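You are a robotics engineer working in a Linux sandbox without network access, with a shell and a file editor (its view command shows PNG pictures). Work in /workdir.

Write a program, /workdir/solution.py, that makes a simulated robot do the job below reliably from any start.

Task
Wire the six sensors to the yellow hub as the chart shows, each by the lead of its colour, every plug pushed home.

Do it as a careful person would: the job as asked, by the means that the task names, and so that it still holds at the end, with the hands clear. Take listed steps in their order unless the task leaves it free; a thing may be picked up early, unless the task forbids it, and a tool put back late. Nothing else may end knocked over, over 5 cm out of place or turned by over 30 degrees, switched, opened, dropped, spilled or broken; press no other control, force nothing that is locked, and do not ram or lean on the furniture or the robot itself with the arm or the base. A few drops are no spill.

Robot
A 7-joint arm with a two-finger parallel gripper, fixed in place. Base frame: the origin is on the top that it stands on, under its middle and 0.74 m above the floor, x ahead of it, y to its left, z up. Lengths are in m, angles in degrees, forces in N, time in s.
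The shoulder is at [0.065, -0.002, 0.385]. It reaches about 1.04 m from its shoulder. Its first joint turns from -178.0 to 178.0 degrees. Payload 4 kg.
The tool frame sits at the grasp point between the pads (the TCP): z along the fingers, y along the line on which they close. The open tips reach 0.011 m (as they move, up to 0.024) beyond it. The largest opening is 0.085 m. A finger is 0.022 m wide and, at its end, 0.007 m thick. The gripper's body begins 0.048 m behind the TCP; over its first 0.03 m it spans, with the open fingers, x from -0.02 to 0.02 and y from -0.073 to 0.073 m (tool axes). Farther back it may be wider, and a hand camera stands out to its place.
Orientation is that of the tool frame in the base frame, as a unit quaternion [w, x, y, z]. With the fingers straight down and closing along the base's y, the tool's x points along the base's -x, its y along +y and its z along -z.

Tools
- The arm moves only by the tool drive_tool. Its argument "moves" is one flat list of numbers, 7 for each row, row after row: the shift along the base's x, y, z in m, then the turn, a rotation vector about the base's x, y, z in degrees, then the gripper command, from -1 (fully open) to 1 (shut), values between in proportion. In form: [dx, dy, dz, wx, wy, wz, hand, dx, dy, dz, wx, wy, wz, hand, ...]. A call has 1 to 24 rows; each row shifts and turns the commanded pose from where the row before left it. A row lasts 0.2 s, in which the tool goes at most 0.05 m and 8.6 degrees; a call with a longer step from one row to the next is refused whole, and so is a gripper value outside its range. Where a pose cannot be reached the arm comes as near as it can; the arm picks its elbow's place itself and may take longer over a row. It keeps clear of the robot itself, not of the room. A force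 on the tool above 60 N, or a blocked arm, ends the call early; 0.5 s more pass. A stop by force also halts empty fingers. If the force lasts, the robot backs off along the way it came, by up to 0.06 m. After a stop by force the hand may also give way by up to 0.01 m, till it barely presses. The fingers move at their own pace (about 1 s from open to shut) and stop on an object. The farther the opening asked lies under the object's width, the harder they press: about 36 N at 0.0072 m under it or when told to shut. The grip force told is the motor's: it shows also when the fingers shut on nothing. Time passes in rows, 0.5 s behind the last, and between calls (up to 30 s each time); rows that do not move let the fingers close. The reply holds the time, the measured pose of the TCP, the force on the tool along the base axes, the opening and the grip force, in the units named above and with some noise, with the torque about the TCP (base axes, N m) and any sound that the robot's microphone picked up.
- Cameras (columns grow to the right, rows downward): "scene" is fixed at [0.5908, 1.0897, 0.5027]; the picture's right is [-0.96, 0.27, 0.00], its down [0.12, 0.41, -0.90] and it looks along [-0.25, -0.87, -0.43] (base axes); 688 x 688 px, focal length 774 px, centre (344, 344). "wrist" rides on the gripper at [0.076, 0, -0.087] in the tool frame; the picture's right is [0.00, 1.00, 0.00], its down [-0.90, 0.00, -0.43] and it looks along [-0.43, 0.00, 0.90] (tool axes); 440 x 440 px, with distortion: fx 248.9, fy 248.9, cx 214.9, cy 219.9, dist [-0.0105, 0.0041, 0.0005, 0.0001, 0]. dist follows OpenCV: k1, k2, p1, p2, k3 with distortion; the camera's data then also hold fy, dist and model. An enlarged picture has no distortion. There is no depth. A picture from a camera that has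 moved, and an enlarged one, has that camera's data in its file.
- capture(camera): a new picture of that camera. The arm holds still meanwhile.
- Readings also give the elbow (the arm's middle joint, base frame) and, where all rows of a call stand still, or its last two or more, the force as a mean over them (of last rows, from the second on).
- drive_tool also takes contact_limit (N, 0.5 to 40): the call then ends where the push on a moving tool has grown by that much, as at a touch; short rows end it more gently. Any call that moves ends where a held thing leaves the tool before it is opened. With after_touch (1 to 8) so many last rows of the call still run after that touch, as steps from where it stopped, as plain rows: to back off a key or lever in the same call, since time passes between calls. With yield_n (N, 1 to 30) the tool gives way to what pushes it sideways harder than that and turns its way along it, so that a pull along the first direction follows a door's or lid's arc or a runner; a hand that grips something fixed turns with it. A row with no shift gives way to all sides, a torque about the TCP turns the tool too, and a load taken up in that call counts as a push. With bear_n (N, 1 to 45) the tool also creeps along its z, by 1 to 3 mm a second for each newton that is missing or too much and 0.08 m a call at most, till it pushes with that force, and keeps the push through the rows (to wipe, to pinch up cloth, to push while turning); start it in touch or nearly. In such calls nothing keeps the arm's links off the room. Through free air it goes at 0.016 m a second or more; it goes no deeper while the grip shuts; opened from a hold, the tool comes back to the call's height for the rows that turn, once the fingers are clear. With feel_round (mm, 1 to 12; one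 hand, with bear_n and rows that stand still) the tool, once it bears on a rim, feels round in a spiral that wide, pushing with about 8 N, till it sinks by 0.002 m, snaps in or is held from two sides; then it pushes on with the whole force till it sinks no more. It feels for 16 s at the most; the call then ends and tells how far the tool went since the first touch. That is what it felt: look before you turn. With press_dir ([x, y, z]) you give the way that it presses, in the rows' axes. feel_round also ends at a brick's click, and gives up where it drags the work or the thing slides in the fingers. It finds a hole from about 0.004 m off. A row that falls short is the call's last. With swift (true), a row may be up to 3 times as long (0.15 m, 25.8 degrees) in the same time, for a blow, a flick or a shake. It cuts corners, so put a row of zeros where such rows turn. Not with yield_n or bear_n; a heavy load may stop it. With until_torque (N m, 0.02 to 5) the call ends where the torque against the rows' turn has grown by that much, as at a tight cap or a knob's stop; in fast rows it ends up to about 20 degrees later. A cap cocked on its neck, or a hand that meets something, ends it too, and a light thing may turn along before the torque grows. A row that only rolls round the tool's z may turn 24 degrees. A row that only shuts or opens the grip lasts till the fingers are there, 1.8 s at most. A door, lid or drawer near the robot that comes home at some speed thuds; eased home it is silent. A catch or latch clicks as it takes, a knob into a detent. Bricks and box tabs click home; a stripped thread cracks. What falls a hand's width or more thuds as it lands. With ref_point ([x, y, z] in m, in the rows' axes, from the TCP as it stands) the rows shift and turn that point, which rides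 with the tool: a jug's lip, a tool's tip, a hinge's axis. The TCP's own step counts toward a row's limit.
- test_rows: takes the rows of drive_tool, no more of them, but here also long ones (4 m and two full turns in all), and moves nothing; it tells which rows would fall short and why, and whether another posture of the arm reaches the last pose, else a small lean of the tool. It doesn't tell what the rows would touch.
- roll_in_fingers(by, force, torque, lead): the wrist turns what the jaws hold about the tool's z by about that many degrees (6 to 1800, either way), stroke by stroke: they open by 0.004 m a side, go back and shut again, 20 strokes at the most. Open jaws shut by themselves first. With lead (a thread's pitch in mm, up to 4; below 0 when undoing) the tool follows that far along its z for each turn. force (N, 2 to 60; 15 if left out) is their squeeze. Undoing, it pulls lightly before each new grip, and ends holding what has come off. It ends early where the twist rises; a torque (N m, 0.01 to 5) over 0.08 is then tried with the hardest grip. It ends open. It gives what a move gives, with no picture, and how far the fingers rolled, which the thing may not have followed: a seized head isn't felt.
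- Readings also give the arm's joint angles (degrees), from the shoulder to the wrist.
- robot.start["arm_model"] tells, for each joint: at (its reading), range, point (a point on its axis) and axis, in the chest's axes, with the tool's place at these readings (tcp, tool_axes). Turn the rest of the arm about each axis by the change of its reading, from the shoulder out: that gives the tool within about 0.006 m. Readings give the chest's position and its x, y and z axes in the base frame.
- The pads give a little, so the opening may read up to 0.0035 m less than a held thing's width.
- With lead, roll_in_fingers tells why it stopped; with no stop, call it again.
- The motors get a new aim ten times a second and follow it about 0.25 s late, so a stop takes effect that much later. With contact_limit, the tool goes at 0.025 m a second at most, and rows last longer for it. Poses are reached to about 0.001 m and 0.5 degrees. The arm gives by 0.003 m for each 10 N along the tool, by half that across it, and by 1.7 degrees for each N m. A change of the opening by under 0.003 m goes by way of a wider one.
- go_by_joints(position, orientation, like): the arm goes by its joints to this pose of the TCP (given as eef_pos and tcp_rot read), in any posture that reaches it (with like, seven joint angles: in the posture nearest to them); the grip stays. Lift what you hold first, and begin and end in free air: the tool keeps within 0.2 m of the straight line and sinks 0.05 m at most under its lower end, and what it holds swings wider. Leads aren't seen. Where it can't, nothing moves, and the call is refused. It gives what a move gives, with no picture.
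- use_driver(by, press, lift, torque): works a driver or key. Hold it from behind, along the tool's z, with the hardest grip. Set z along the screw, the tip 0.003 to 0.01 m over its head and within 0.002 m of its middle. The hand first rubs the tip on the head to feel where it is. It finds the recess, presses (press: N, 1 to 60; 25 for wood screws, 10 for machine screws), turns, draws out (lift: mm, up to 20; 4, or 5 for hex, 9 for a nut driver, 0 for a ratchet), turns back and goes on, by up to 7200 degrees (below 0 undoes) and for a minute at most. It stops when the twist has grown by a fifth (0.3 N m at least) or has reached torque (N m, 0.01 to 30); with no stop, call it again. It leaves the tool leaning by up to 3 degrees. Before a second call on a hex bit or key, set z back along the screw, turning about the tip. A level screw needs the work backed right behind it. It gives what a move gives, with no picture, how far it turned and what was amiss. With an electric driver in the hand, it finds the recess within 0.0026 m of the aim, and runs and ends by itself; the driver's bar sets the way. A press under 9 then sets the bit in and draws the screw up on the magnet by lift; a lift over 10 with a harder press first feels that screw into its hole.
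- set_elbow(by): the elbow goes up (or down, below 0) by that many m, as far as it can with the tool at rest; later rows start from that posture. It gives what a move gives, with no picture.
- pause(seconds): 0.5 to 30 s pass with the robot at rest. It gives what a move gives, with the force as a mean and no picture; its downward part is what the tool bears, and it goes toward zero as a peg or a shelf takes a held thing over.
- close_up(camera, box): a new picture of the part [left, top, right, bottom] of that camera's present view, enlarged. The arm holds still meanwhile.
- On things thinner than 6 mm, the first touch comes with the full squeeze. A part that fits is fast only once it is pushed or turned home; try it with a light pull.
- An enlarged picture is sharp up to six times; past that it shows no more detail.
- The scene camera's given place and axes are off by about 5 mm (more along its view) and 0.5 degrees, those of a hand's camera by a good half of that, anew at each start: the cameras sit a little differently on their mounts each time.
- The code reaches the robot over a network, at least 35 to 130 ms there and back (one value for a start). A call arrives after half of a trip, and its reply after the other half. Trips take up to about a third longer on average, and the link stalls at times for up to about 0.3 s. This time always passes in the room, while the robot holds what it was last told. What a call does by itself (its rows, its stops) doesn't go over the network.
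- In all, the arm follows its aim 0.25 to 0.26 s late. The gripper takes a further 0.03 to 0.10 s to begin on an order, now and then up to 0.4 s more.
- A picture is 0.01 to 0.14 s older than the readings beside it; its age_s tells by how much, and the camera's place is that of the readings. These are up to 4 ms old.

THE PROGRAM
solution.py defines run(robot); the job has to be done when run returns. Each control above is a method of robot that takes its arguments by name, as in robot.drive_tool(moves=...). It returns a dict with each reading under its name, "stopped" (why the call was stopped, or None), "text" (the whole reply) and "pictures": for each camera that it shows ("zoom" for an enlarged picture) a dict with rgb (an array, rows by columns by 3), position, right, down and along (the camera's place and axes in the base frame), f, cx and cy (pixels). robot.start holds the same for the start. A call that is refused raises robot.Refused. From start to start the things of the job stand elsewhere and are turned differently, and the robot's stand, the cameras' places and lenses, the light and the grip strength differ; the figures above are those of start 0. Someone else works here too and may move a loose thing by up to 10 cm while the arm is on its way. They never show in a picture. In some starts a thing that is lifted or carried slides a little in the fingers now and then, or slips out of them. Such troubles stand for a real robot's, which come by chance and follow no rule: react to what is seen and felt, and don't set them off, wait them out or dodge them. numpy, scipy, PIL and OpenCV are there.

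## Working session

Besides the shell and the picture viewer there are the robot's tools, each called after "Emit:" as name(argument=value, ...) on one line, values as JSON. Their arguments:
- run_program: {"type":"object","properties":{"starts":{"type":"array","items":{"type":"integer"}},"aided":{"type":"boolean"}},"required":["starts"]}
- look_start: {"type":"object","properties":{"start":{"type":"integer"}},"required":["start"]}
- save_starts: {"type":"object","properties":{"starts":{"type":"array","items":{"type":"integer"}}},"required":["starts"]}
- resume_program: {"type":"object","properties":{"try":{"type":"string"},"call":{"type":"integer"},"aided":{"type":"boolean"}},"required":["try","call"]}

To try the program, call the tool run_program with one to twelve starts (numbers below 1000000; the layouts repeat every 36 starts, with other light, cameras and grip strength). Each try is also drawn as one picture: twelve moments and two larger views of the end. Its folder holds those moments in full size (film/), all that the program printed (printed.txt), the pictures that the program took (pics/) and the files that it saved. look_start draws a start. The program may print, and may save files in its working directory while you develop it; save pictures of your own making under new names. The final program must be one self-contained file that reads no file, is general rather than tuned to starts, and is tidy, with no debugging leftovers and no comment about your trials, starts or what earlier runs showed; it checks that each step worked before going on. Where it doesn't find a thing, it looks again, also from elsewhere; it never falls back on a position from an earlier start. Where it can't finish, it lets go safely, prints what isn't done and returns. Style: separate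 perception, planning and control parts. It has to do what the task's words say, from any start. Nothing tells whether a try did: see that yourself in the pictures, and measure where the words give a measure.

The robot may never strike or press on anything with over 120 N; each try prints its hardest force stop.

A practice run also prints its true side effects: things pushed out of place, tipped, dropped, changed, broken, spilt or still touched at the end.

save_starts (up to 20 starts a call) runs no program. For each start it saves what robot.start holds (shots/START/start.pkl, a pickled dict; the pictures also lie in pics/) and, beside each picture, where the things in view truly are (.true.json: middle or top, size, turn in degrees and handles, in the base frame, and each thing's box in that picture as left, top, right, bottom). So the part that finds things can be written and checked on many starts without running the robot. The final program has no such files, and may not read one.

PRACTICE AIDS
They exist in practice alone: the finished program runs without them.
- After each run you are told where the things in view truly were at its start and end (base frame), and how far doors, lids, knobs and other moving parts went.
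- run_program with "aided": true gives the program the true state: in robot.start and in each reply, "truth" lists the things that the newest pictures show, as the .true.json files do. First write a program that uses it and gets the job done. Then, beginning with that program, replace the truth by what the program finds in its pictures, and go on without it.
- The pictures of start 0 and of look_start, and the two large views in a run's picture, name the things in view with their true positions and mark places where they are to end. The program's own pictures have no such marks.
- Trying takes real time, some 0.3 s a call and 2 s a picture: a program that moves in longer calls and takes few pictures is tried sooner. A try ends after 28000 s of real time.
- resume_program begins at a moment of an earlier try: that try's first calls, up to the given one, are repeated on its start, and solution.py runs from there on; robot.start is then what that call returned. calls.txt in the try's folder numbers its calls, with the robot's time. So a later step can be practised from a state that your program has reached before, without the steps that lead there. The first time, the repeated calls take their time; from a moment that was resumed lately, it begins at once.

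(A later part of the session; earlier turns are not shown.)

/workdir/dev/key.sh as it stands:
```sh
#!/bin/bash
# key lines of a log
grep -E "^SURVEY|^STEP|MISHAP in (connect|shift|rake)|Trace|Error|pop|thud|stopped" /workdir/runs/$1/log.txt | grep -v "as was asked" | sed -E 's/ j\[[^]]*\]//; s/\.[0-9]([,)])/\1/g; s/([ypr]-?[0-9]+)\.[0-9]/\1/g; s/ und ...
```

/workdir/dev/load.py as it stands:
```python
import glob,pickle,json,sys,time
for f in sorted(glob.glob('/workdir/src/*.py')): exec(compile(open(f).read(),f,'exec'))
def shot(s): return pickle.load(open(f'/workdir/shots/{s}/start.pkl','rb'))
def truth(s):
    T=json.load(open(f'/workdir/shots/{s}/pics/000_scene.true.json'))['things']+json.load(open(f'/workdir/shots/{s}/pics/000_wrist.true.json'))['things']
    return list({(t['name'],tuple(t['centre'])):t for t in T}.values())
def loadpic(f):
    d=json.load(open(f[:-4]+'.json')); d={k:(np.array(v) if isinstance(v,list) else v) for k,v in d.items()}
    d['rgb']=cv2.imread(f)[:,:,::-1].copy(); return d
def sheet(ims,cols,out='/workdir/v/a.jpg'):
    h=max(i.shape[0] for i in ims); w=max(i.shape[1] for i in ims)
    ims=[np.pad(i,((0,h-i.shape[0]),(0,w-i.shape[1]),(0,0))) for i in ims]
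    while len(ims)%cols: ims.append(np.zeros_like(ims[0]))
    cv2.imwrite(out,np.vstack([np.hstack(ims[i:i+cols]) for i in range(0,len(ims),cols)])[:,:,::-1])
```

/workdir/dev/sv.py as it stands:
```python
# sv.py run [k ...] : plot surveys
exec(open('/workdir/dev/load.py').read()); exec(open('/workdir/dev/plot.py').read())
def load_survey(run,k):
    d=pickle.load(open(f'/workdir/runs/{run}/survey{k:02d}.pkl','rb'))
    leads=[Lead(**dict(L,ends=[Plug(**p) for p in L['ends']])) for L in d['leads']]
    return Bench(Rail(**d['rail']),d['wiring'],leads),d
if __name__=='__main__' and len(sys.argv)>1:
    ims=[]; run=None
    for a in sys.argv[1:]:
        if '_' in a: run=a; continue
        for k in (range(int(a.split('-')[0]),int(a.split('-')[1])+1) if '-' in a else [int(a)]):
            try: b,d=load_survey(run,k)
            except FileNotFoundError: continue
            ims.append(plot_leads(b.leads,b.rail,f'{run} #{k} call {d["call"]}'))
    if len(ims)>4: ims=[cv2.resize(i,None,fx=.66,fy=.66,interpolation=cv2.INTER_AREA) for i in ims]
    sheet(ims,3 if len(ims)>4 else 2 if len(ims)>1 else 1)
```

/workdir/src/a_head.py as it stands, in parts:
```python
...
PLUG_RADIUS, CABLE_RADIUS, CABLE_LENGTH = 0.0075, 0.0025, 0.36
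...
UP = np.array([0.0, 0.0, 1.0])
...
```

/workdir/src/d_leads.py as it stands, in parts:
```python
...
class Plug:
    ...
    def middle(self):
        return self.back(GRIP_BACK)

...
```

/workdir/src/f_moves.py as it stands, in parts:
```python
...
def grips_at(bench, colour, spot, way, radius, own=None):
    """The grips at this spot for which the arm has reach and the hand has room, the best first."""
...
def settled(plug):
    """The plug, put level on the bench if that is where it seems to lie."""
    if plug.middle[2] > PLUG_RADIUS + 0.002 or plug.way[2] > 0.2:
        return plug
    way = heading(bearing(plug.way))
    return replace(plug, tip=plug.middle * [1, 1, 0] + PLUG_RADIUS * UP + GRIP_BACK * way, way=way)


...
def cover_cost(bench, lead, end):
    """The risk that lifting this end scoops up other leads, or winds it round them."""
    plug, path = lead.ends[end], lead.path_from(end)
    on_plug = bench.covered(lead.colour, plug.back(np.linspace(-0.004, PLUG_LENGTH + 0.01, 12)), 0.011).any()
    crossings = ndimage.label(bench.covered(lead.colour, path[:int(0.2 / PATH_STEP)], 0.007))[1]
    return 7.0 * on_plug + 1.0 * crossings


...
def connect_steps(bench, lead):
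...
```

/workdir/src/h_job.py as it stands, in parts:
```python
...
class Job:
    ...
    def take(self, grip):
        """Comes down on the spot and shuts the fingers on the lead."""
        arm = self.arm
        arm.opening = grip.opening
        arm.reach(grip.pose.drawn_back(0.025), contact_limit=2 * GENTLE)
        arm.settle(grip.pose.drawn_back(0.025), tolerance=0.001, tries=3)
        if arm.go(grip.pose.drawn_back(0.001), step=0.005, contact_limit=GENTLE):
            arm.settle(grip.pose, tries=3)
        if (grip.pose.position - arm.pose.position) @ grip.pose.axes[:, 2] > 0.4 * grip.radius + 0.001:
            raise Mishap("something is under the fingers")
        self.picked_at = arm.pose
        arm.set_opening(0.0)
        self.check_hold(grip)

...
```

Emit:
run_program(starts=[13,14,16,4,7,17,19,20,21,22,23,24])

```text
start 13: the program ran to its end; ended at 1396 s after 917 calls; force stops 0; side effects: none; picture: runs/013_start13/film.png
truly, at the start (base frame, m): yellow lead middle [0.691, 0.367, 0.004]; yellow plug middle [0.896, 0.36, 0.008], turned 79.0 degrees; yellow plug middle [0.487, 0.359, 0.008], turned -172.0 degrees; green lead middle [0.551, 0.363, 0.003]; green plug middle [0.753, 0.341, 0.008], turned 67.0 degrees; green plug middle [0.347, 0.361, 0.008], turned 89.0 degrees; purple lead middle [0.703, 0.252, 0.003]; purple plug middle [0.901, 0.204, 0.008], turned 72.0 degrees; purple plug middle [0.505, 0.304, 0.008], turned 72.0 degrees; orange lead middle [0.419, 0.39, 0.003]; orange plug middle [0.623, 0.4, 0.008], turned 94.0 degrees; orange plug middle [0.215, 0.38, 0.008], turned 95.0 degrees; blue lead middle [0.494, 0.222, 0.003]; blue plug middle [0.698, 0.224, 0.008], turned 86.0 degrees; blue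 plug middle [0.289, 0.223, 0.008], turned 86.0 degrees; red lead middle [0.463, 0.327, 0.003]
truly, at the end (base frame, m): yellow lead middle [0.669, 0.278, 0.036]; yellow plug middle [0.795, 0.206, 0.045], turned -180.0 degrees; yellow plug middle [0.539, 0.206, 0.045], turned 10.0 degrees; green lead middle [0.657, 0.303, 0.027]; green plug middle [0.74, 0.206, 0.045], turned -2.0 degrees; green plug middle [0.615, 0.206, 0.045], turned 3.0 degrees; purple lead middle [0.579, 0.301, 0.022]; purple plug middle [0.685, 0.206, 0.045], turned -180.0 degrees; purple plug middle [0.464, 0.206, 0.045], turned 174.0 degrees; orange lead middle [0.467, 0.3, 0.026]; orange plug middle [0.577, 0.206, 0.045], turned -175.0 degrees; orange plug middle [0.355, 0.206, 0.045], turned 180.0 degrees; blue lead middle [0.361, 0.31, 0.022]; blue plug middle [0.425, 0.206, 0.045], turned -25.0 degrees; blue plug middle [0.3, 0.206, 0.045], turned 1.0 degrees; red lead middle [0.37, 0.288, 0.035]
All twelve plugs are home.
surveys 24 calls 917 real 1623

start 14: the program ran to its end; ended at 1270 s after 811 calls; force stops 0; side effects: none; picture: runs/013_start14/film.png
truly, at the start (base frame, m): yellow lead middle [0.478, 0.258, 0.005]; yellow plug middle [0.676, 0.216, 0.008], turned -98.0 degrees; yellow plug middle [0.285, 0.319, 0.008], turned 80.0 degrees; green lead middle [0.604, 0.406, 0.003]; green plug middle [0.809, 0.398, 0.008], turned 84.0 degrees; green plug middle [0.4, 0.417, 0.008], turned 83.0 degrees; purple lead middle [0.499, 0.243, 0.005]; purple plug middle [0.701, 0.269, 0.008], turned -86.0 degrees; purple plug middle [0.297, 0.252, 0.008], turned 79.0 degrees; orange lead middle [0.394, 0.341, 0.003]; orange plug middle [0.597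, 0.364, 0.008], turned 89.0 degrees; orange plug middle [0.191, 0.321, 0.008], turned 88.0 degrees; blue lead middle [0.357, 0.218, 0.003]; blue plug middle [0.561, 0.204, 0.008], turned 81.0 degrees; blue plug middle [0.153, 0.235, 0.008], turned 81.0 degrees; red lead middle [0.379, 0.272, 0.003]
truly, at the end (base frame, m): yellow lead middle [0.619, 0.242, 0.032]; yellow plug middle [0.745, 0.156, 0.045], turned -66.0 degrees; yellow plug middle [0.489, 0.156, 0.045], turned 139.0 degrees; green lead middle [0.627, 0.261, 0.022]; green plug middle [0.69, 0.156, 0.045], turned 23.0 degrees; green plug middle [0.565, 0.156, 0.044], turned 77.0 degrees; purple lead middle [0.523, 0.252, 0.03]; purple plug middle [0.635, 0.156, 0.045], turned -180.0 degrees; purple plug middle [0.413, 0.156, 0.045], turned -180.0 degrees; orange lead middle [0.415, 0.25, 0.026]; orange plug middle [0.527, 0.156, 0.045], turned 23.0 degrees; orange plug middle [0.305, 0.156, 0.045], turned -109.0 degrees; blue lead middle [0.31, 0.261, 0.023]; blue plug middle [0.375, 0.156, 0.045], turned 180.0 degrees; blue plug middle [0.25, 0.156, 0.045], turned 105.0 degrees; red lead middle [0.324, 0.241, 0.026]
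All twelve plugs are home.
surveys 22 calls 811 real 1448

start 16: the program ran to its end; ended at 1239 s after 827 calls; force stops 0; side effects: none; picture: runs/013_start16/film.png
truly, at the start (base frame, m): yellow lead middle [0.531, 0.408, 0.003]; yellow plug middle [0.735, 0.401, 0.008], turned 81.0 degrees; yellow plug middle [0.327, 0.406, 0.008], turned 89.0 degrees; green lead middle [0.515, 0.466, 0.005]; green plug middle [0.719, 0.472, 0.008], turned 82.0 degrees; green plug middle [0.316, 0.426, 0.008], turned 115.0 degrees; purple lead middle [0.646, 0.315, 0.003]; purple plug middle [0.847, 0.275, 0.008], turned 75.0 degrees; purple plug middle [0.446, 0.358, 0.008], turned 75.0 degrees; orange lead middle [0.421, 0.475, 0.003]; orange plug middle [0.624, 0.453, 0.008], turned 73.0 degrees; orange plug middle [0.218, 0.498, 0.008], turned 77.0 degrees; blue lead middle [0.552, 0.288, 0.003]; blue plug middle [0.755, 0.266, 0.008], turned 78.0 degrees; blue plug middle [0.349, 0.313, 0.008], turned 79.0 degrees; red lead middle [0.362, 0.337, 0.003]
truly, at the end (base frame, m): yellow lead middle [0.669, 0.341, 0.026]; yellow plug middle [0.795, 0.256, 0.045], turned 1.0 degrees; yellow plug middle [0.539, 0.256, 0.045], turned -93.0 degrees; green lead middle [0.644, 0.338, 0.037]; green plug middle [0.74, 0.256, 0.045], turned -180.0 degrees; green plug middle [0.615, 0.256, 0.045], turned -180.0 degrees; purple lead middle [0.574, 0.348, 0.021]; purple plug middle [0.685, 0.256, 0.045], turned -6.0 degrees; purple plug middle [0.463, 0.256, 0.045], turned -124.0 degrees; orange lead middle [0.481, 0.338, 0.033]; orange plug middle [0.577, 0.256, 0.045], turned 174.0 degrees; orange plug middle [0.355, 0.256, 0.045], turned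 -85.0 degrees; blue lead middle [0.365, 0.361, 0.022]; blue plug middle [0.424, 0.256, 0.045], turned -177.0 degrees; blue plug middle [0.3, 0.256, 0.045], turned 34.0 degrees; red lead middle [0.373, 0.341, 0.025]
All twelve plugs are home.
surveys 20 calls 827 real 1472

start 4: the program ran to its end; ended at 946 s after 583 calls; force stops 0; side effects: none; picture: runs/013_start4/film.png
truly, at the start (base frame, m): yellow lead middle [0.529, 0.335, 0.003]; yellow plug middle [0.733, 0.345, 0.008], turned 89.0 degrees; yellow plug middle [0.325, 0.328, 0.008], turned 89.0 degrees; green lead middle [0.471, 0.434, 0.003]; green plug middle [0.676, 0.435, 0.008], turned 86.0 degrees; green plug middle [0.267, 0.437, 0.008], turned 86.0 degrees; purple lead middle [0.516, 0.212, 0.003]; purple plug middle [0.72, 0.227, 0.008], turned 90.0 degrees; purple plug middle [0.312, 0.199, 0.008], turned 90.0 degrees; orange lead middle [0.374, 0.369, 0.003]; orange plug middle [0.579, 0.369, 0.008], turned 86.0 degrees; orange plug middle [0.17, 0.37, 0.008], turned 86.0 degrees; blue lead middle [0.361, 0.177, 0.003]; blue plug middle [0.565, 0.192, 0.008], turned 89.0 degrees; blue plug middle [0.156, 0.165, 0.008], turned 90.0 degrees; red lead middle [0.435, 0.296, 0.003]
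truly, at the end (base frame, m): yellow lead middle [0.617, 0.243, 0.028]; yellow plug middle [0.745, 0.156, 0.045], turned 3.0 degrees; yellow plug middle [0.489, 0.156, 0.045], turned -84.0 degrees; green lead middle [0.628, 0.262, 0.025]; green plug middle [0.69, 0.156, 0.045], turned 22.0 degrees; green plug middle [0.565, 0.156, 0.045], turned 9.0 degrees; purple lead middle [0.522, 0.248, 0.021]; purple plug middle [0.635, 0.156, 0.045], turned 180.0 degrees; purple plug middle [0.413, 0.156, 0.045], turned 2.0 degrees; orange lead middle [0.416, 0.251, 0.029]; orange plug middle [0.527, 0.156, 0.045], turned 138.0 degrees; orange plug middle [0.305, 0.156, 0.045], turned 47.0 degrees; blue lead middle [0.343, 0.235, 0.025]; blue plug middle [0.375, 0.156, 0.045], turned 11.0 degrees; blue plug middle [0.25, 0.156, 0.045], turned -178.0 degrees; red lead middle [0.323, 0.242, 0.028]
All twelve plugs are home.
surveys 14 calls 583 real 1112

start 7: the program ran to its end; ended at 1353 s after 846 calls; force stops 0; side effects: none; picture: runs/013_start7/film.png
truly, at the start (base frame, m): yellow lead middle [0.642, 0.428, 0.003]; yellow plug middle [0.847, 0.425, 0.008], turned 85.0 degrees; yellow plug middle [0.438, 0.433, 0.008], turned 85.0 degrees; green lead middle [0.583, 0.48, 0.003]; green plug middle [0.787, 0.474, 0.008], turned 85.0 degrees; green plug middle [0.378, 0.488, 0.008], turned 84.0 degrees; purple lead middle [0.524, 0.387, 0.003]; purple plug middle [0.724, 0.345, 0.008], turned 84.0 degrees; purple plug middle [0.325, 0.428, 0.008], turned 89.0 degrees; orange lead middle [0.449, 0.457, 0.003]; orange plug middle [0.654, 0.46, 0.008], turned 87.0 degrees; orange plug middle [0.245, 0.457, 0.008], turned 87.0 degrees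; blue lead middle [0.393, 0.311, 0.003]; blue plug middle [0.598, 0.298, 0.008], turned 82.0 degrees; blue plug middle [0.189, 0.326, 0.008], turned 82.0 degrees; red lead middle [0.421, 0.38, 0.004]
truly, at the end (base frame, m): yellow lead middle [0.661, 0.342, 0.027]; yellow plug middle [0.795, 0.256, 0.045], turned -179.0 degrees; yellow plug middle [0.539, 0.256, 0.045], turned 179.0 degrees; green lead middle [0.681, 0.36, 0.024]; green plug middle [0.74, 0.256, 0.045], turned 179.0 degrees; green plug middle [0.615, 0.256, 0.045], turned 24.0 degrees; purple lead middle [0.584, 0.348, 0.024]; purple plug middle [0.685, 0.256, 0.045], turned -111.0 degrees; purple plug middle [0.463, 0.256, 0.045], turned -179.0 degrees; orange lead middle [0.464, 0.351, 0.028]; orange plug middle [0.577, 0.256, 0.045], turned -179.0 degrees; orange plug middle [0.355, 0.256, 0.045], turned 135.0 degrees; blue lead middle [0.36, 0.361, 0.023]; blue plug middle [0.425, 0.256, 0.045], turned 180.0 degrees; blue plug middle [0.3, 0.256, 0.045], turned -96.0 degrees; red lead middle [0.373, 0.342, 0.026]
All twelve plugs are home.
surveys 23 calls 846 real 1543

start 17: the program ran to its end; ended at 1496 s after 890 calls; force stops 0; side effects: none; picture: runs/013_start17/film.png
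truly, at the start (base frame, m): yellow lead middle [0.269, -0.47, 0.003]; yellow plug middle [0.305, -0.671, 0.008], turned -1.0 degrees; yellow plug middle [0.24, -0.267, 0.008], turned -6.0 degrees; green lead middle [0.382, -0.562, 0.003]; green plug middle [0.368, -0.766, 0.008], turned -7.0 degrees; green plug middle [0.399, -0.358, 0.008], turned -10.0 degrees; purple lead middle [0.211, -0.472, 0.004]; purple plug middle [0.253, -0.673, 0.008], turned 6.0 degrees; purple plug middle [0.169, -0.272, 0.008], turned 101.0 degrees; orange lead middle [0.376, -0.421, 0.004]; orange plug middle [0.414, -0.622, 0.008], turned 34.0 degrees; orange plug middle [0.363, -0.218, 0.008], turned -8.0 degrees; blue lead middle [0.191, -0.388, 0.003]; blue plug middle [0.203, -0.593, 0.008], turned 1.0 degrees; blue plug middle [0.182, -0.184, 0.008], turned 3.0 degrees; red lead middle [0.261, -0.383, 0.004]
truly, at the end (base frame, m): yellow lead middle [0.233, -0.624, 0.03]; yellow plug middle [0.156, -0.745, 0.045], turned -92.0 degrees; yellow plug middle [0.156, -0.489, 0.045], turned -81.0 degrees; green lead middle [0.261, -0.623, 0.023]; green plug middle [0.156, -0.69, 0.045], turned -94.0 degrees; green plug middle [0.156, -0.565, 0.045], turned 81.0 degrees; purple lead middle [0.247, -0.521, 0.022]; purple plug middle [0.156, -0.635, 0.045], turned 19.0 degrees; purple plug middle [0.156, -0.413, 0.045], turned -38.0 degrees; orange lead middle [0.25, -0.416, 0.027]; orange plug middle [0.156, -0.527, 0.045], turned -80.0 degrees; orange plug middle [0.156, -0.305, 0.045], turned -93.0 degrees; blue lead middle [0.244, -0.344, 0.022]; blue plug middle [0.156, -0.375, 0.045], turned -61.0 degrees; blue plug middle [0.156, -0.25, 0.045], turned -87.0 degrees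; red lead middle [0.239, -0.323, 0.02]
red lead: there is no room to grip the plug; looking again
green lead: there is no room to grip the plug; looking again
All twelve plugs are home.
surveys 25 calls 890 real 1661

start 19: the program ran to its end; ended at 1427 s after 894 calls; force stops 0; side effects: none; picture: runs/013_start19/film.png
truly, at the start (base frame, m): yellow lead middle [0.489, 0.319, 0.004]; yellow plug middle [0.691, 0.348, 0.008], turned 90.0 degrees; yellow plug middle [0.289, 0.277, 0.008], turned -175.0 degrees; green lead middle [0.47, 0.396, 0.003]; green plug middle [0.674, 0.394, 0.008], turned 85.0 degrees; green plug middle [0.266, 0.413, 0.008], turned 74.0 degrees; purple lead middle [0.663, 0.158, 0.003]; purple plug middle [0.865, 0.128, 0.008], turned 74.0 degrees; purple plug middle [0.461, 0.188, 0.008], turned 79.0 degrees; orange lead middle [0.394, 0.374, 0.003]; orange plug middle [0.597, 0.353, 0.008], turned 80.0 degrees; orange plug middle [0.191, 0.398, 0.008], turned 81.0 degrees; blue lead middle [0.466, 0.211, 0.003]; blue plug middle [0.668, 0.179, 0.008], turned 74.0 degrees; blue plug middle [0.264, 0.246, 0.008], turned 74.0 degrees; red lead middle [0.365, 0.312, 0.003]
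truly, at the end (base frame, m): yellow lead middle [0.622, 0.238, 0.03]; yellow plug middle [0.745, 0.156, 0.045], turned -6.0 degrees; yellow plug middle [0.489, 0.156, 0.046], turned -94.0 degrees; green lead middle [0.628, 0.262, 0.025]; green plug middle [0.69, 0.156, 0.045], turned 142.0 degrees; green plug middle [0.565, 0.156, 0.045], turned 133.0 degrees; purple lead middle [0.523, 0.248, 0.021]; purple plug middle [0.635, 0.156, 0.045], turned -1.0 degrees; purple plug middle [0.413, 0.156, 0.045], turned -3.0 degrees; orange lead middle [0.423, 0.25, 0.032]; orange plug middle [0.527, 0.156, 0.045], turned 177.0 degrees; orange plug middle [0.305, 0.156, 0.045], turned 177.0 degrees; blue lead middle [0.312, 0.261, 0.021]; blue plug middle [0.375, 0.156, 0.044], turned -85.0 degrees; blue plug middle [0.25, 0.156, 0.045], turned 3.0 degrees; red lead middle [0.32, 0.243, 0.03]
red lead: something is under the fingers; looking again
red lead: something is under the fingers; looking again
All twelve plugs are home.
surveys 25 calls 894 real 1590

start 20: the program ran to its end; ended at 960 s after 617 calls; force stops 0; side effects: none; picture: runs/013_start20/film.png
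truly, at the start (base frame, m): yellow lead middle [0.539, 0.364, 0.003]; yellow plug middle [0.743, 0.348, 0.008], turned 82.0 degrees; yellow plug middle [0.335, 0.381, 0.008], turned 82.0 degrees; green lead middle [0.48, 0.461, 0.003]; green plug middle [0.685, 0.465, 0.008], turned 88.0 degrees; green plug middle [0.276, 0.459, 0.008], turned 87.0 degrees; purple lead middle [0.648, 0.271, 0.003]; purple plug middle [0.847, 0.321, 0.008], turned 94.0 degrees; purple plug middle [0.449, 0.226, 0.008], turned 95.0 degrees; orange lead middle [0.448, 0.425, 0.003]; orange plug middle [0.653, 0.426, 0.008], turned 86.0 degrees; orange plug middle [0.244, 0.427, 0.008], turned 86.0 degrees; blue lead middle [0.402, 0.255, 0.003]; blue plug middle [0.598, 0.309, 0.008], turned 109.0 degrees; blue plug middle [0.2, 0.234, 0.008], turned 88.0 degrees; red lead middle [0.395, 0.354, 0.003]
truly, at the end (base frame, m): yellow lead middle [0.668, 0.292, 0.029]; yellow plug middle [0.795, 0.206, 0.045], turned 0.0 degrees; yellow plug middle [0.539, 0.206, 0.045], turned 9.0 degrees; green lead middle [0.678, 0.312, 0.026]; green plug middle [0.74, 0.206, 0.045], turned 4.0 degrees; green plug middle [0.615, 0.206, 0.045], turned 6.0 degrees; purple lead middle [0.559, 0.295, 0.025]; purple plug middle [0.685, 0.206, 0.045], turned -169.0 degrees; purple plug middle [0.463, 0.206, 0.045], turned 0.0 degrees; orange lead middle [0.465, 0.301, 0.028]; orange plug middle [0.577, 0.206, 0.045], turned 174.0 degrees; orange plug middle [0.355, 0.206, 0.045], turned -137.0 degrees; blue lead middle [0.387, 0.3, 0.022]; blue plug middle [0.425, 0.206, 0.045], turned 62.0 degrees; blue plug middle [0.3, 0.206, 0.045], turned -4.0 degrees; red lead middle [0.373, 0.293, 0.029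]
All twelve plugs are home.
surveys 16 calls 617 real 1208

start 21: the program ran to its end; ended at 1051 s after 680 calls; force stops 0; side effects: none; picture: runs/013_start21/film.png
truly, at the start (base frame, m): yellow lead middle [0.46, 0.374, 0.004]; yellow plug middle [0.663, 0.359, 0.008], turned 92.0 degrees; yellow plug middle [0.258, 0.399, 0.008], turned -159.0 degrees; green lead middle [0.497, 0.362, 0.004]; green plug middle [0.69, 0.427, 0.008], turned 93.0 degrees; green plug middle [0.3, 0.313, 0.008], turned 96.0 degrees; purple lead middle [0.558, 0.259, 0.003]; purple plug middle [0.76, 0.277, 0.008], turned 99.0 degrees; purple plug middle [0.356, 0.276, 0.008], turned 77.0 degrees; orange lead middle [0.346, 0.389, 0.003]; orange plug middle [0.546, 0.426, 0.008], turned 114.0 degrees; orange plug middle [0.145, 0.354, 0.008], turned 105.0 degrees; blue lead middle [0.488, 0.185, 0.003]; blue plug middle [0.692, 0.19, 0.008], turned 85.0 degrees; blue plug middle [0.283, 0.182, 0.008], turned 72.0 degrees; red lead middle [0.361, 0.213, 0.004]
truly, at the end (base frame, m): yellow lead middle [0.617, 0.244, 0.029]; yellow plug middle [0.745, 0.156, 0.045], turned -159.0 degrees; yellow plug middle [0.489, 0.156, 0.044], turned 175.0 degrees; green lead middle [0.627, 0.261, 0.023]; green plug middle [0.69, 0.156, 0.045], turned 155.0 degrees; green plug middle [0.565, 0.156, 0.045], turned 1.0 degrees; purple lead middle [0.513, 0.246, 0.024]; purple plug middle [0.635, 0.156, 0.045], turned -159.0 degrees; purple plug middle [0.413, 0.156, 0.045], turned 145.0 degrees; orange lead middle [0.416, 0.251, 0.028]; orange plug middle [0.527, 0.156, 0.045], turned 162.0 degrees; orange plug middle [0.305, 0.156, 0.045], turned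 -44.0 degrees; blue lead middle [0.341, 0.246, 0.021]; blue plug middle [0.375, 0.156, 0.045], turned 105.0 degrees; blue plug middle [0.25, 0.156, 0.045], turned 2.0 degrees; red lead middle [0.334, 0.237, 0.027]
All twelve plugs are home.
surveys 17 calls 680 real 1279

start 22: the program ran to its end; ended at 1303 s after 834 calls; force stops 0; side effects: none; picture: runs/013_start22/film.png
truly, at the start (base frame, m): yellow lead middle [0.662, 0.275, 0.003]; yellow plug middle [0.867, 0.271, 0.008], turned 85.0 degrees; yellow plug middle [0.458, 0.282, 0.008], turned 85.0 degrees; green lead middle [0.53, 0.327, 0.003]; green plug middle [0.733, 0.303, 0.008], turned 79.0 degrees; green plug middle [0.328, 0.354, 0.008], turned 79.0 degrees; purple lead middle [0.535, 0.175, 0.004]; purple plug middle [0.729, 0.227, 0.008], turned 125.0 degrees; purple plug middle [0.339, 0.19, 0.008], turned -5.0 degrees; orange lead middle [0.441, 0.303, 0.003]; orange plug middle [0.645, 0.298, 0.008], turned 85.0 degrees; orange plug middle [0.237, 0.31, 0.008], turned 85.0 degrees; blue lead middle [0.445, 0.138, 0.003]; blue plug middle [0.648, 0.159, 0.008], turned 89.0 degrees; blue plug middle [0.241, 0.119, 0.008], turned 90.0 degrees; red lead middle [0.521, 0.214, 0.003]
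truly, at the end (base frame, m): yellow lead middle [0.666, 0.194, 0.03]; yellow plug middle [0.795, 0.106, 0.045], turned 4.0 degrees; yellow plug middle [0.539, 0.106, 0.045], turned 149.0 degrees; green lead middle [0.678, 0.212, 0.027]; green plug middle [0.74, 0.106, 0.045], turned 0.0 degrees; green plug middle [0.615, 0.106, 0.045], turned 0.0 degrees; purple lead middle [0.566, 0.197, 0.023]; purple plug middle [0.685, 0.106, 0.045], turned 119.0 degrees; purple plug middle [0.463, 0.106, 0.045], turned -115.0 degrees; orange lead middle [0.465, 0.201, 0.029]; orange plug middle [0.577, 0.106, 0.046], turned 173.0 degrees; orange plug middle [0.355, 0.106, 0.045], turned -43.0 degrees; blue lead middle [0.396, 0.197, 0.026]; blue plug middle [0.425, 0.106, 0.045], turned 155.0 degrees; blue plug middle [0.3, 0.106, 0.045], turned 3.0 degrees; red lead middle [0.364, 0.189, 0.032]
red lead: something is under the fingers; looking again
All twelve plugs are home.
surveys 22 calls 834 real 1543

start 23: the program ran to its end; ended at 1127 s after 728 calls; force stops 0; side effects: none; picture: runs/013_start23/film.png
truly, at the start (base frame, m): yellow lead middle [0.627, 0.309, 0.003]; yellow plug middle [0.831, 0.301, 0.008], turned 84.0 degrees; yellow plug middle [0.422, 0.319, 0.008], turned 84.0 degrees; green lead middle [0.576, 0.389, 0.004]; green plug middle [0.779, 0.363, 0.008], turned 79.0 degrees; green plug middle [0.375, 0.428, 0.008], turned 166.0 degrees; purple lead middle [0.625, 0.177, 0.003]; purple plug middle [0.829, 0.182, 0.008], turned 86.0 degrees; purple plug middle [0.42, 0.177, 0.008], turned 84.0 degrees; orange lead middle [0.366, 0.402, 0.003]; orange plug middle [0.57, 0.417, 0.008], turned 106.0 degrees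; orange plug middle [0.163, 0.386, 0.008], turned 101.0 degrees; blue lead middle [0.501, 0.187, 0.003]; blue plug middle [0.705, 0.191, 0.008], turned 83.0 degrees; blue plug middle [0.296, 0.186, 0.008], turned 83.0 degrees; red lead middle [0.381, 0.198, 0.005]
truly, at the end (base frame, m): yellow lead middle [0.617, 0.242, 0.028]; yellow plug middle [0.745, 0.156, 0.045], turned -1.0 degrees; yellow plug middle [0.489, 0.156, 0.045], turned 22.0 degrees; green lead middle [0.639, 0.26, 0.025]; green plug middle [0.69, 0.156, 0.045], turned -124.0 degrees; green plug middle [0.565, 0.156, 0.045], turned -179.0 degrees; purple lead middle [0.525, 0.248, 0.021]; purple plug middle [0.635, 0.156, 0.045], turned 4.0 degrees; purple plug middle [0.413, 0.156, 0.045], turned 0.0 degrees; orange lead middle [0.42, 0.251, 0.028]; orange plug middle [0.527, 0.156, 0.046], turned 63.0 degrees; orange plug middle [0.305, 0.156, 0.045], turned 85.0 degrees; blue lead middle [0.337, 0.249, 0.022]; blue plug middle [0.375, 0.156, 0.045], turned 157.0 degrees; blue plug middle [0.25, 0.156, 0.045], turned 2.0 degrees; red lead middle [0.323, 0.241, 0.027]
All twelve plugs are home.
surveys 19 calls 728 real 1316

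start 24: the program ran to its end; ended at 1283 s after 790 calls; force stops 0; side effects: none; picture: runs/013_start24/film.png
truly, at the start (base frame, m): yellow lead middle [0.556, 0.413, 0.003]; yellow plug middle [0.76, 0.408, 0.008], turned 85.0 degrees; yellow plug middle [0.351, 0.421, 0.008], turned 85.0 degrees; green lead middle [0.537, 0.492, 0.003]; green plug middle [0.741, 0.487, 0.008], turned 85.0 degrees; green plug middle [0.333, 0.5, 0.008], turned 84.0 degrees; purple lead middle [0.68, 0.322, 0.004]; purple plug middle [0.88, 0.286, 0.008], turned 81.0 degrees; purple plug middle [0.484, 0.377, 0.008], turned 167.0 degrees; orange lead middle [0.408, 0.467, 0.003]; orange plug middle [0.612, 0.449, 0.008], turned 81.0 degrees; orange plug middle [0.205, 0.488, 0.008], turned 81.0 degrees; blue lead middle [0.547, 0.319, 0.008]; blue plug middle [0.747, 0.343, 0.008], turned -80.0 degrees; blue plug middle [0.349, 0.351, 0.008], turned 73.0 degrees; red lead middle [0.489, 0.336, 0.003]
truly, at the end (base frame, m): yellow lead middle [0.666, 0.342, 0.028]; yellow plug middle [0.795, 0.256, 0.045], turned 2.0 degrees; yellow plug middle [0.539, 0.256, 0.045], turned -135.0 degrees; green lead middle [0.678, 0.361, 0.024]; green plug middle [0.74, 0.256, 0.045], turned -5.0 degrees; green plug middle [0.615, 0.256, 0.045], turned 154.0 degrees; purple lead middle [0.568, 0.347, 0.021]; purple plug middle [0.685, 0.256, 0.045], turned -179.0 degrees; purple plug middle [0.463, 0.256, 0.045], turned -35.0 degrees; orange lead middle [0.465, 0.349, 0.023]; orange plug middle [0.577, 0.256, 0.045], turned 164.0 degrees; orange plug middle [0.355, 0.256, 0.045], turned -16.0 degrees; blue lead middle [0.339, 0.356, 0.024]; blue plug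 middle [0.425, 0.256, 0.045], turned 180.0 degrees; blue plug middle [0.299, 0.256, 0.045], turned -179.0 degrees; red lead middle [0.376, 0.339, 0.025]
All twelve plugs are home.
surveys 21 calls 790 real 1512
```

View /workdir/runs/013_start13/film.png

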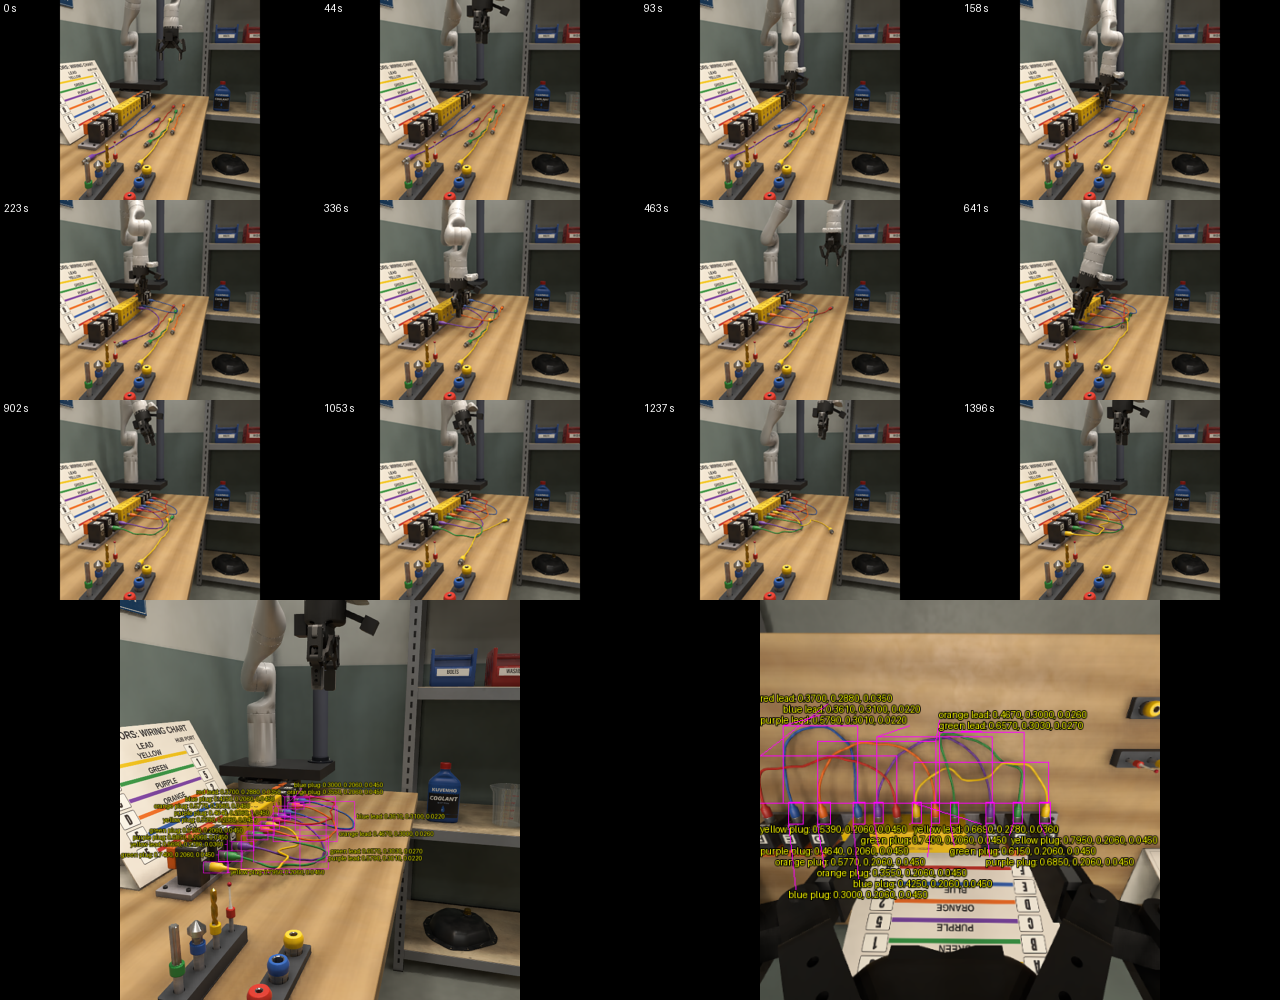

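```bash
cd /workdir; cp -r src /tmp/src_013; cat > dev/brief.sh <<'EOF'
#!/bin/bash
# one line per try: the sequence of steps
for f in /workdir/runs/$1*/log.txt; do echo -n "$(basename $(dirname $f) | cut -c10-): "; awk '/^STEP/{c=substr($3,1,1); k=($2=="connect")?"":($2=="shift")?"s":($2=="rake")?"k":"!"; if(k==""||k=="!"){split($0,a,"-> "); printf " %s%s%s",k,c,substr(a[2],1,1)} else printf " %s:%s",k,c} /MISHAP in (connect|shift|rake|reseat)/{printf "[X]"} /SHAKE/{printf "[shake]"} /PUTBACK/{printf "[back]"} / pop/{printf "[pop]"} /thud/{printf "[thud]"} /left the tool/{printf "[slip]"} /HOLD/{n++} /HOME/{if(n>1)printf "(%d)",n; n=0} END{print ""}' $f; done
EOF
chmod +x dev/brief.sh; dev/brief.sh 013; for f in runs/013*/log.txt; do grep -oE "F\[[^]]*\]" $f | tr -d 'F[]' | awk '{m=sqrt($1*$1+$2*$2+$3*$3); if(m>x)x=m} END{printf "%.0f ",x}'; done
```

```text
13:  bE b6 p5 pC o2 oD s:r rF s:r gB s:g k:r r4 k:g s:g k:g g1 k:y y3 s:y s:y yA !p5
14:  bE b6 rF r4 yA s:y s:y k:y oD o2 k:y k:y g1 s:g gB k:y k:y s:p y3 p5 pC
16:  bE b6 r4 rF s:p pC s:p p5 yA y3 oD k:o o2 s:g gB k:g g1 !b6 !b6
17:  pC(3) s:p s:p p5 bE b6 rF k:r r4[X] s:r r4 yA s:y s:y k:y s:y s:y y3 o2 oD gB[X] g1 s:g gB
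19:  bE b6 p5 pC yA k:y s:y k:y s:y s:y y3 rF s:r s:r s:r s:r[X] s:r[X] o2 s:r r4 s:o oD gB g1
20:  p5 k:p pC bE k:b b6 rF s:r r4 oD o2 yA y3 gB g1
21:  s:b p5 pC k:b bE b6 r4 k:r s:r rF yA y3 gB g1 o2 oD
22:  k:b bE b6 pC(3) p5 rF k:r k:r s:r r4[X] r4 oD o2 y3 s:y k:y k:y s:y yA gB g1
23:  k:b s:b bE b6 p5 pC rF r4 y3 yA oD o2 gB k:g k:g s:g s:g g1
24:  p5 pC rF s:r s:r s:r s:r r4 oD o2 bE k:b s:b s:b b6 yA y3 s:g gB g1
4:  p5 pC s:b b6 bE rF r4 yA y3 o2 oD gB g1
7:  bE b6 r4 rF pC s:p s:p p5 y3 s:y k:y s:y k:y oD k:y s:o k:o yA o2 g1 s:g gB
28 31 33 30 31 23 32 28 26 20 29 19 
```

```bash
cd /workdir; dev/key.sh 013_start19 | sed -n '6,21p' | cut -c1-150; python3 dev/sv.py 013_start19 6-11 13-18
```

```text
S6 c232 u7 rake yellow plug(-41,143,7) grip (-41,143,38) y6 p0 r0 rad7.5 o0 ->  (11,188,38) y6 p0 r0 cost 4.0
S7 c260 u7 shift yellow plug(-35,146,9) grip (212,134,33) y-21 p0 r0 rad2.5 o17 ->  (219,94,29) y-21 p0 r0 cost 7.0
S8 c292 u7 rake yellow plug(-25,147,8) grip (62,159,28) y7 p0 r0 rad2.5 o0 ->  (115,204,28) y7 p0 r0 cost 6.7
S9 c322 u7 shift yellow plug(31,167,11) grip (64,184,24) y28 p0 r0 rad2.5 o17 ->  (194,184,24) y-2 p0 r0 cost 4.0
S10 c354 u7 shift yellow plug(143,192,8) grip (180,226,24) y33 p0 r-6 rad2.5 o17 ->  (234,181,26) y33 p0 r-6 cost 6.0
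S11 c387 u7 connect yellow plug(163,173,7) grip (163,173,24) y53 p0 r0 rad7.5 o27 -> 3 (19,24,62) y90 p0 r0 cost -3.0
S12 c429 u6 connect red plug(-294,205,7) grip (-294,205,24) y-9 p0 r0 rad7.5 o27 -> F (-270,24,61) y90 p0 r16 cost 6.3
S13 c468 u5 shift red plug(58,136,9) grip (-57,141,28) y-174 p0 r0 rad2.5 o17 ->  (-179,244,28) y-174 p0 r0 cost 1.3
S14 c500 u5 shift red plug(-65,222,8) grip (-159,248,26) y-179 p0 r0 rad2.5 o12 ->  (-166,209,26) y-179 p0 r0 cost 1.5
S15 c531 u5 shift red plug(-61,221,8) grip (-231,222,24) y-144 p0 r0 rad2.5 o17 ->  (-381,167,24) y-144 p0 r0 cost 4.7
S16 c562 u5 shift red plug(-221,240,8) grip (-260,232,24) y-173 p0 r0 rad2.5 o17 ->  (-314,187,24) y-173 p0 r0 cost 3.5
  MISHAP in shift something is under the fingers
S17 c588 u5 shift red plug(-221,240,9) grip (-280,228,24) y-168 p0 r0 rad2.5 o17 ->  (-333,183,24) y-168 p0 r0 cost 5.6
  MISHAP in shift something is under the fingers
S18 c614 u5 connect orange plug(128,222,7) grip (128,222,24) y175 p0 r0 rad7.5 o27 -> 2 (57,24,62) y90 p0 r0 cost 7.7
S19 c650 u4 shift red plug(-218,239,9) grip (-258,237,24) y-175 p0 r0 rad2.5 o17 ->  (-312,192,24) y-175 p0 r0 cost -0.1
```

View /workdir/v/a.jpg

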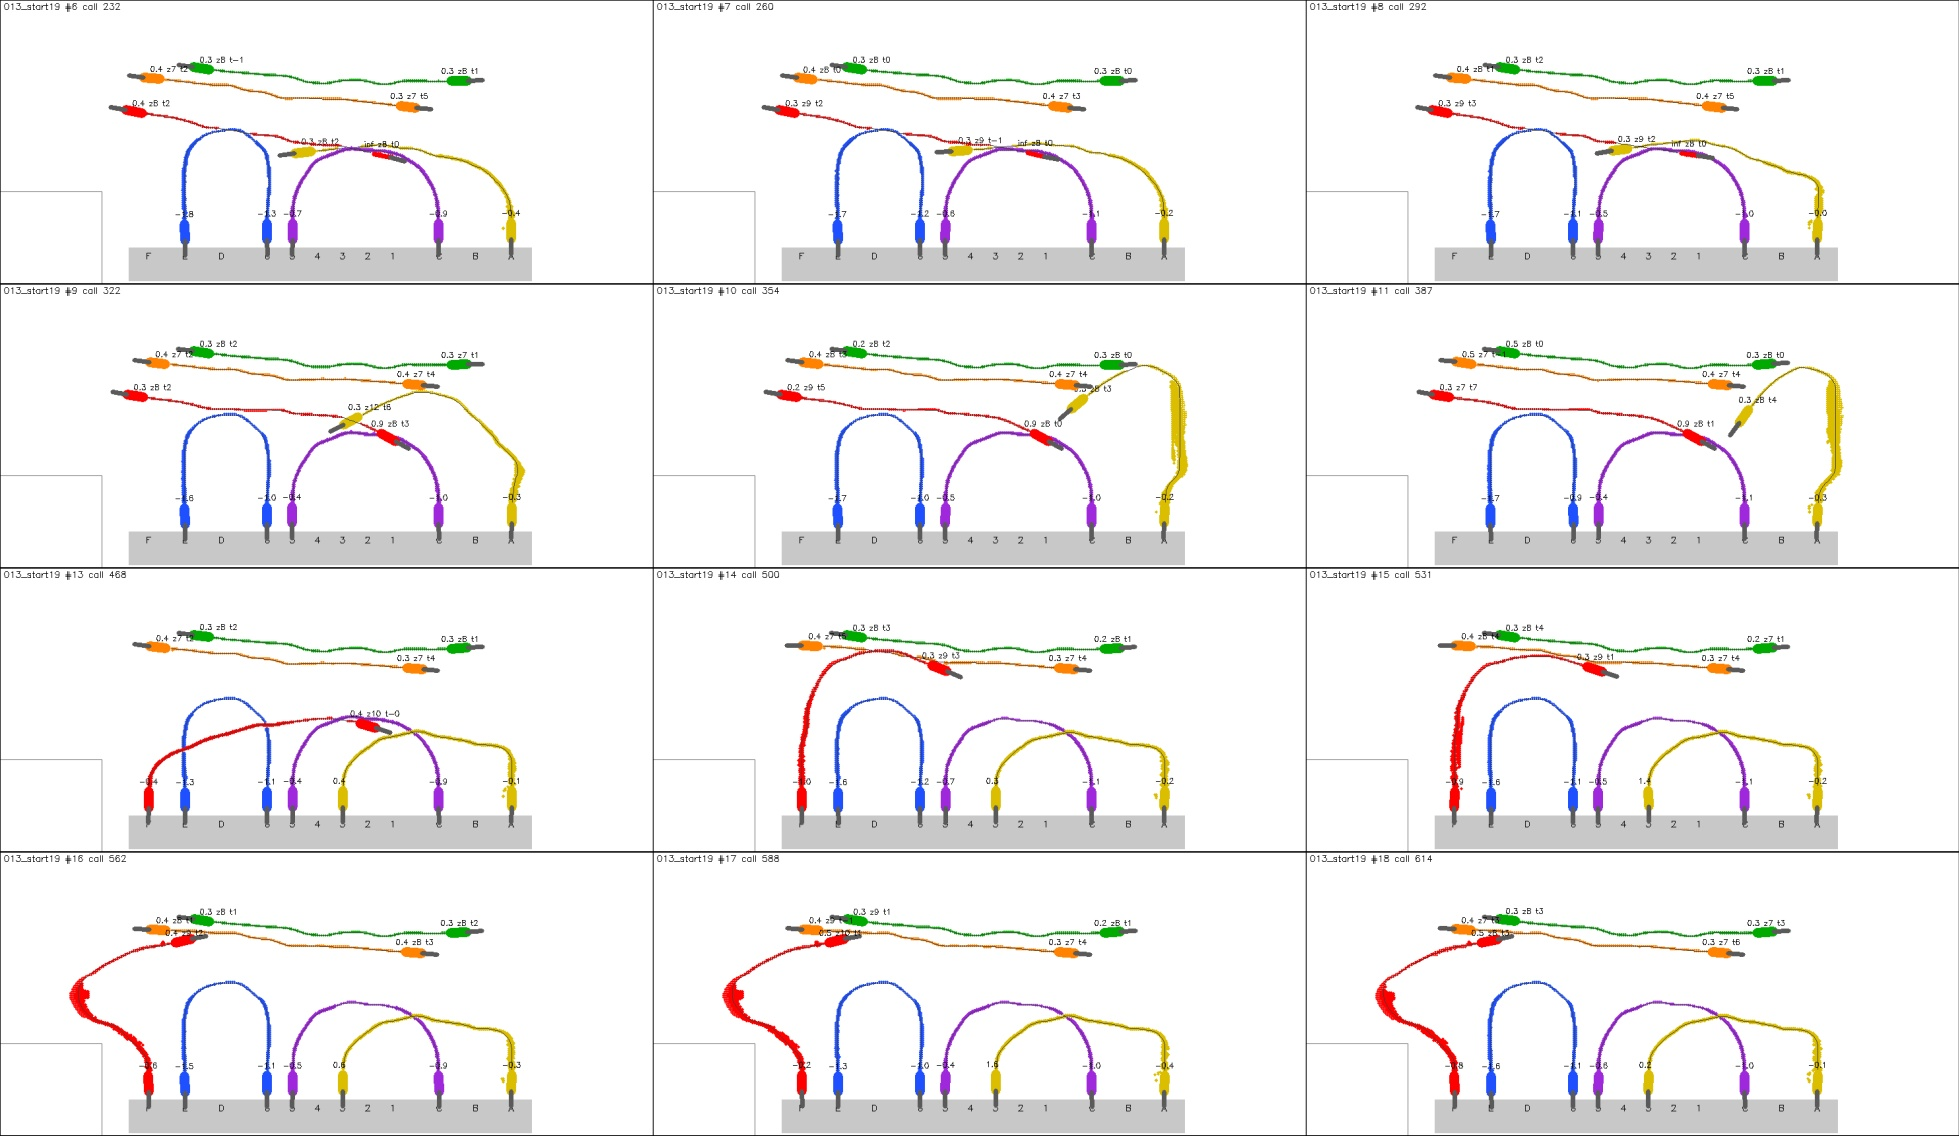

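```bash
cd /workdir; cat > /tmp/q.py <<'EOF'
import sys; args=sys.argv[1:]; sys.argv=sys.argv[:1]
exec(open('/workdir/dev/sv.py').read())
for a in args:
    run,k,c=a.split(':'); b,d=load_survey(run,int(k)); lead=[x for x in b.leads if x.colour==c][0]
    for e,p in enumerate(lead.ends):
        if lead.sockets[e]: continue
        p=settled(p); G=list(grips_at(b,c,p.middle,p.way,PLUG_RADIUS))
        near=b.points[(b.colours!=c)&(np.linalg.norm((b.points-p.middle)[:,:2],axis=1)<0.028)]
        loc=(near-p.middle*[1,1,0])@np.array([p.way,np.cross(UP,p.way),UP]).T; loc=loc[np.abs(loc[:,0])<0.014]
        print(a,'seen',p.seen,'z',round(p.middle[2]*1000,1),'grips',len(G),[round(g.cost,1) for g in G[:2]],'cover',cover_cost(b,lead,e),'connect',[round(float(s.cost),1) for _,s in connect_steps(b,lead)],'| nbr y',*( [np.round(np.abs(loc[:,1]).min()*1000,1),'z',np.round(np.percentile(loc[:,2],[0,50,100])*1000,1)] if len(loc) else []))
EOF
python3 /tmp/q.py 013_start19:{6,7,8,9,10}:yellow 013_start19:{14,15,16}:red 012_start16:14:green; awk '/^SURVEY 16 /,/^SURVEY 18 /' runs/013_start19/log.txt | sed -E 's/ j\[[^]]*\]//; s/contact_limit/cl/' | awk '/OFFSET/,/WITHDRAW/' | cut -c1-170
```

```text
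013_start19:6:yellow seen True z 7.5 grips 0 [] cover 9.0 connect [] | nbr y 12.1 z [ 2.5  2.5 28.6]
013_start19:7:yellow seen True z 7.5 grips 0 [] cover 8.0 connect [] | nbr y 8.0 z [ 2.5  2.5 28.7]
013_start19:8:yellow seen True z 7.5 grips 0 [] cover 9.0 connect [] | nbr y 11.3 z [ 2.5 24.  28.1]
013_start19:9:yellow seen True z 11.9 grips 0 [] cover 7.0 connect [] | nbr y 10.8 z [ 2.5 15.2 16.1]
013_start19:10:yellow seen True z 7.5 grips 0 [] cover 0.0 connect [] | nbr y
013_start19:14:red seen True z 7.5 grips 0 [] cover 0.0 connect [] | nbr y 6.2 z [2.5 2.5 7. ]
013_start19:15:red seen True z 7.5 grips 0 [] cover 0.0 connect [] | nbr y 7.6 z [2.5 2.5 6. ]
013_start19:16:red seen True z 7.5 grips 0 [] cover 0.0 connect [] | nbr y 11.3 z [ 2.5  6.7 10.1]
012_start16:14:green seen True z 7.5 grips 0 [] cover 1.0 connect [] | nbr y 8.9 z [ 2.5  8.3 12.3]
  OFFSET [-0.2  1.5  0. ]
  TAKE (-260.6,233.6,24.8) y-173.9 p0.0 r0.0 o17
  #567 t910 drive n1 {'cl': 12.0} (-261.7,230.0,47.9) y-173.8 p-0.1 r0.1 F[ 0.6 -0.1 -0.1] w16.7  
  #568 t910 drive n1 {'cl': 6} (-261.4,233.4,49.8) y-173.8 p-0.1 r0.1 F[-1.1 -0.4  0.4] w16.7  
  #569 t912 drive n5 {'cl': 6.0} (-259.8,234.4,33.4) y-173.8 p0.0 r0.0 F[0.5 0.6 0.1] w16.7  stopped in row 5: the force on the tool changed by as much as was asked; the 
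  MISHAP in take something is under the fingers
  MISHAP in shift something is under the fingers
  WITHDRAW
  OFFSET [-0.4  2.   0. ]
  TAKE (-280.4,230.4,24.0) y-168.0 p0.0 r0.0 o17
  #593 t951 drive n1 {'cl': 12.0} (-280.8,228.1,45.7) y-168.3 p-0.4 r0.1 F[0.4 0.2 0.5] w16.7  
  #594 t952 drive n1 {'cl': 6} (-281.1,229.4,49.6) y-167.8 p0.2 r0.0 F[-0.1  0.4  0.3] w16.7  
  #595 t952 drive n1 {'cl': 6} (-280.2,230.0,49.7) y-167.8 p0.2 r0.0 F[-0.2  0.5  0.1] w16.7  
  #596 t954 drive n5 {'cl': 6.0} (-279.5,230.3,29.1) y-167.8 p-0.4 r-0.4 F[ 0.2 -0.8  0.5] w16.7  stopped in row 5: the force on the tool changed by as much as was asked;
  MISHAP in take something is under the fingers
  MISHAP in shift something is under the fingers
  WITHDRAW
```

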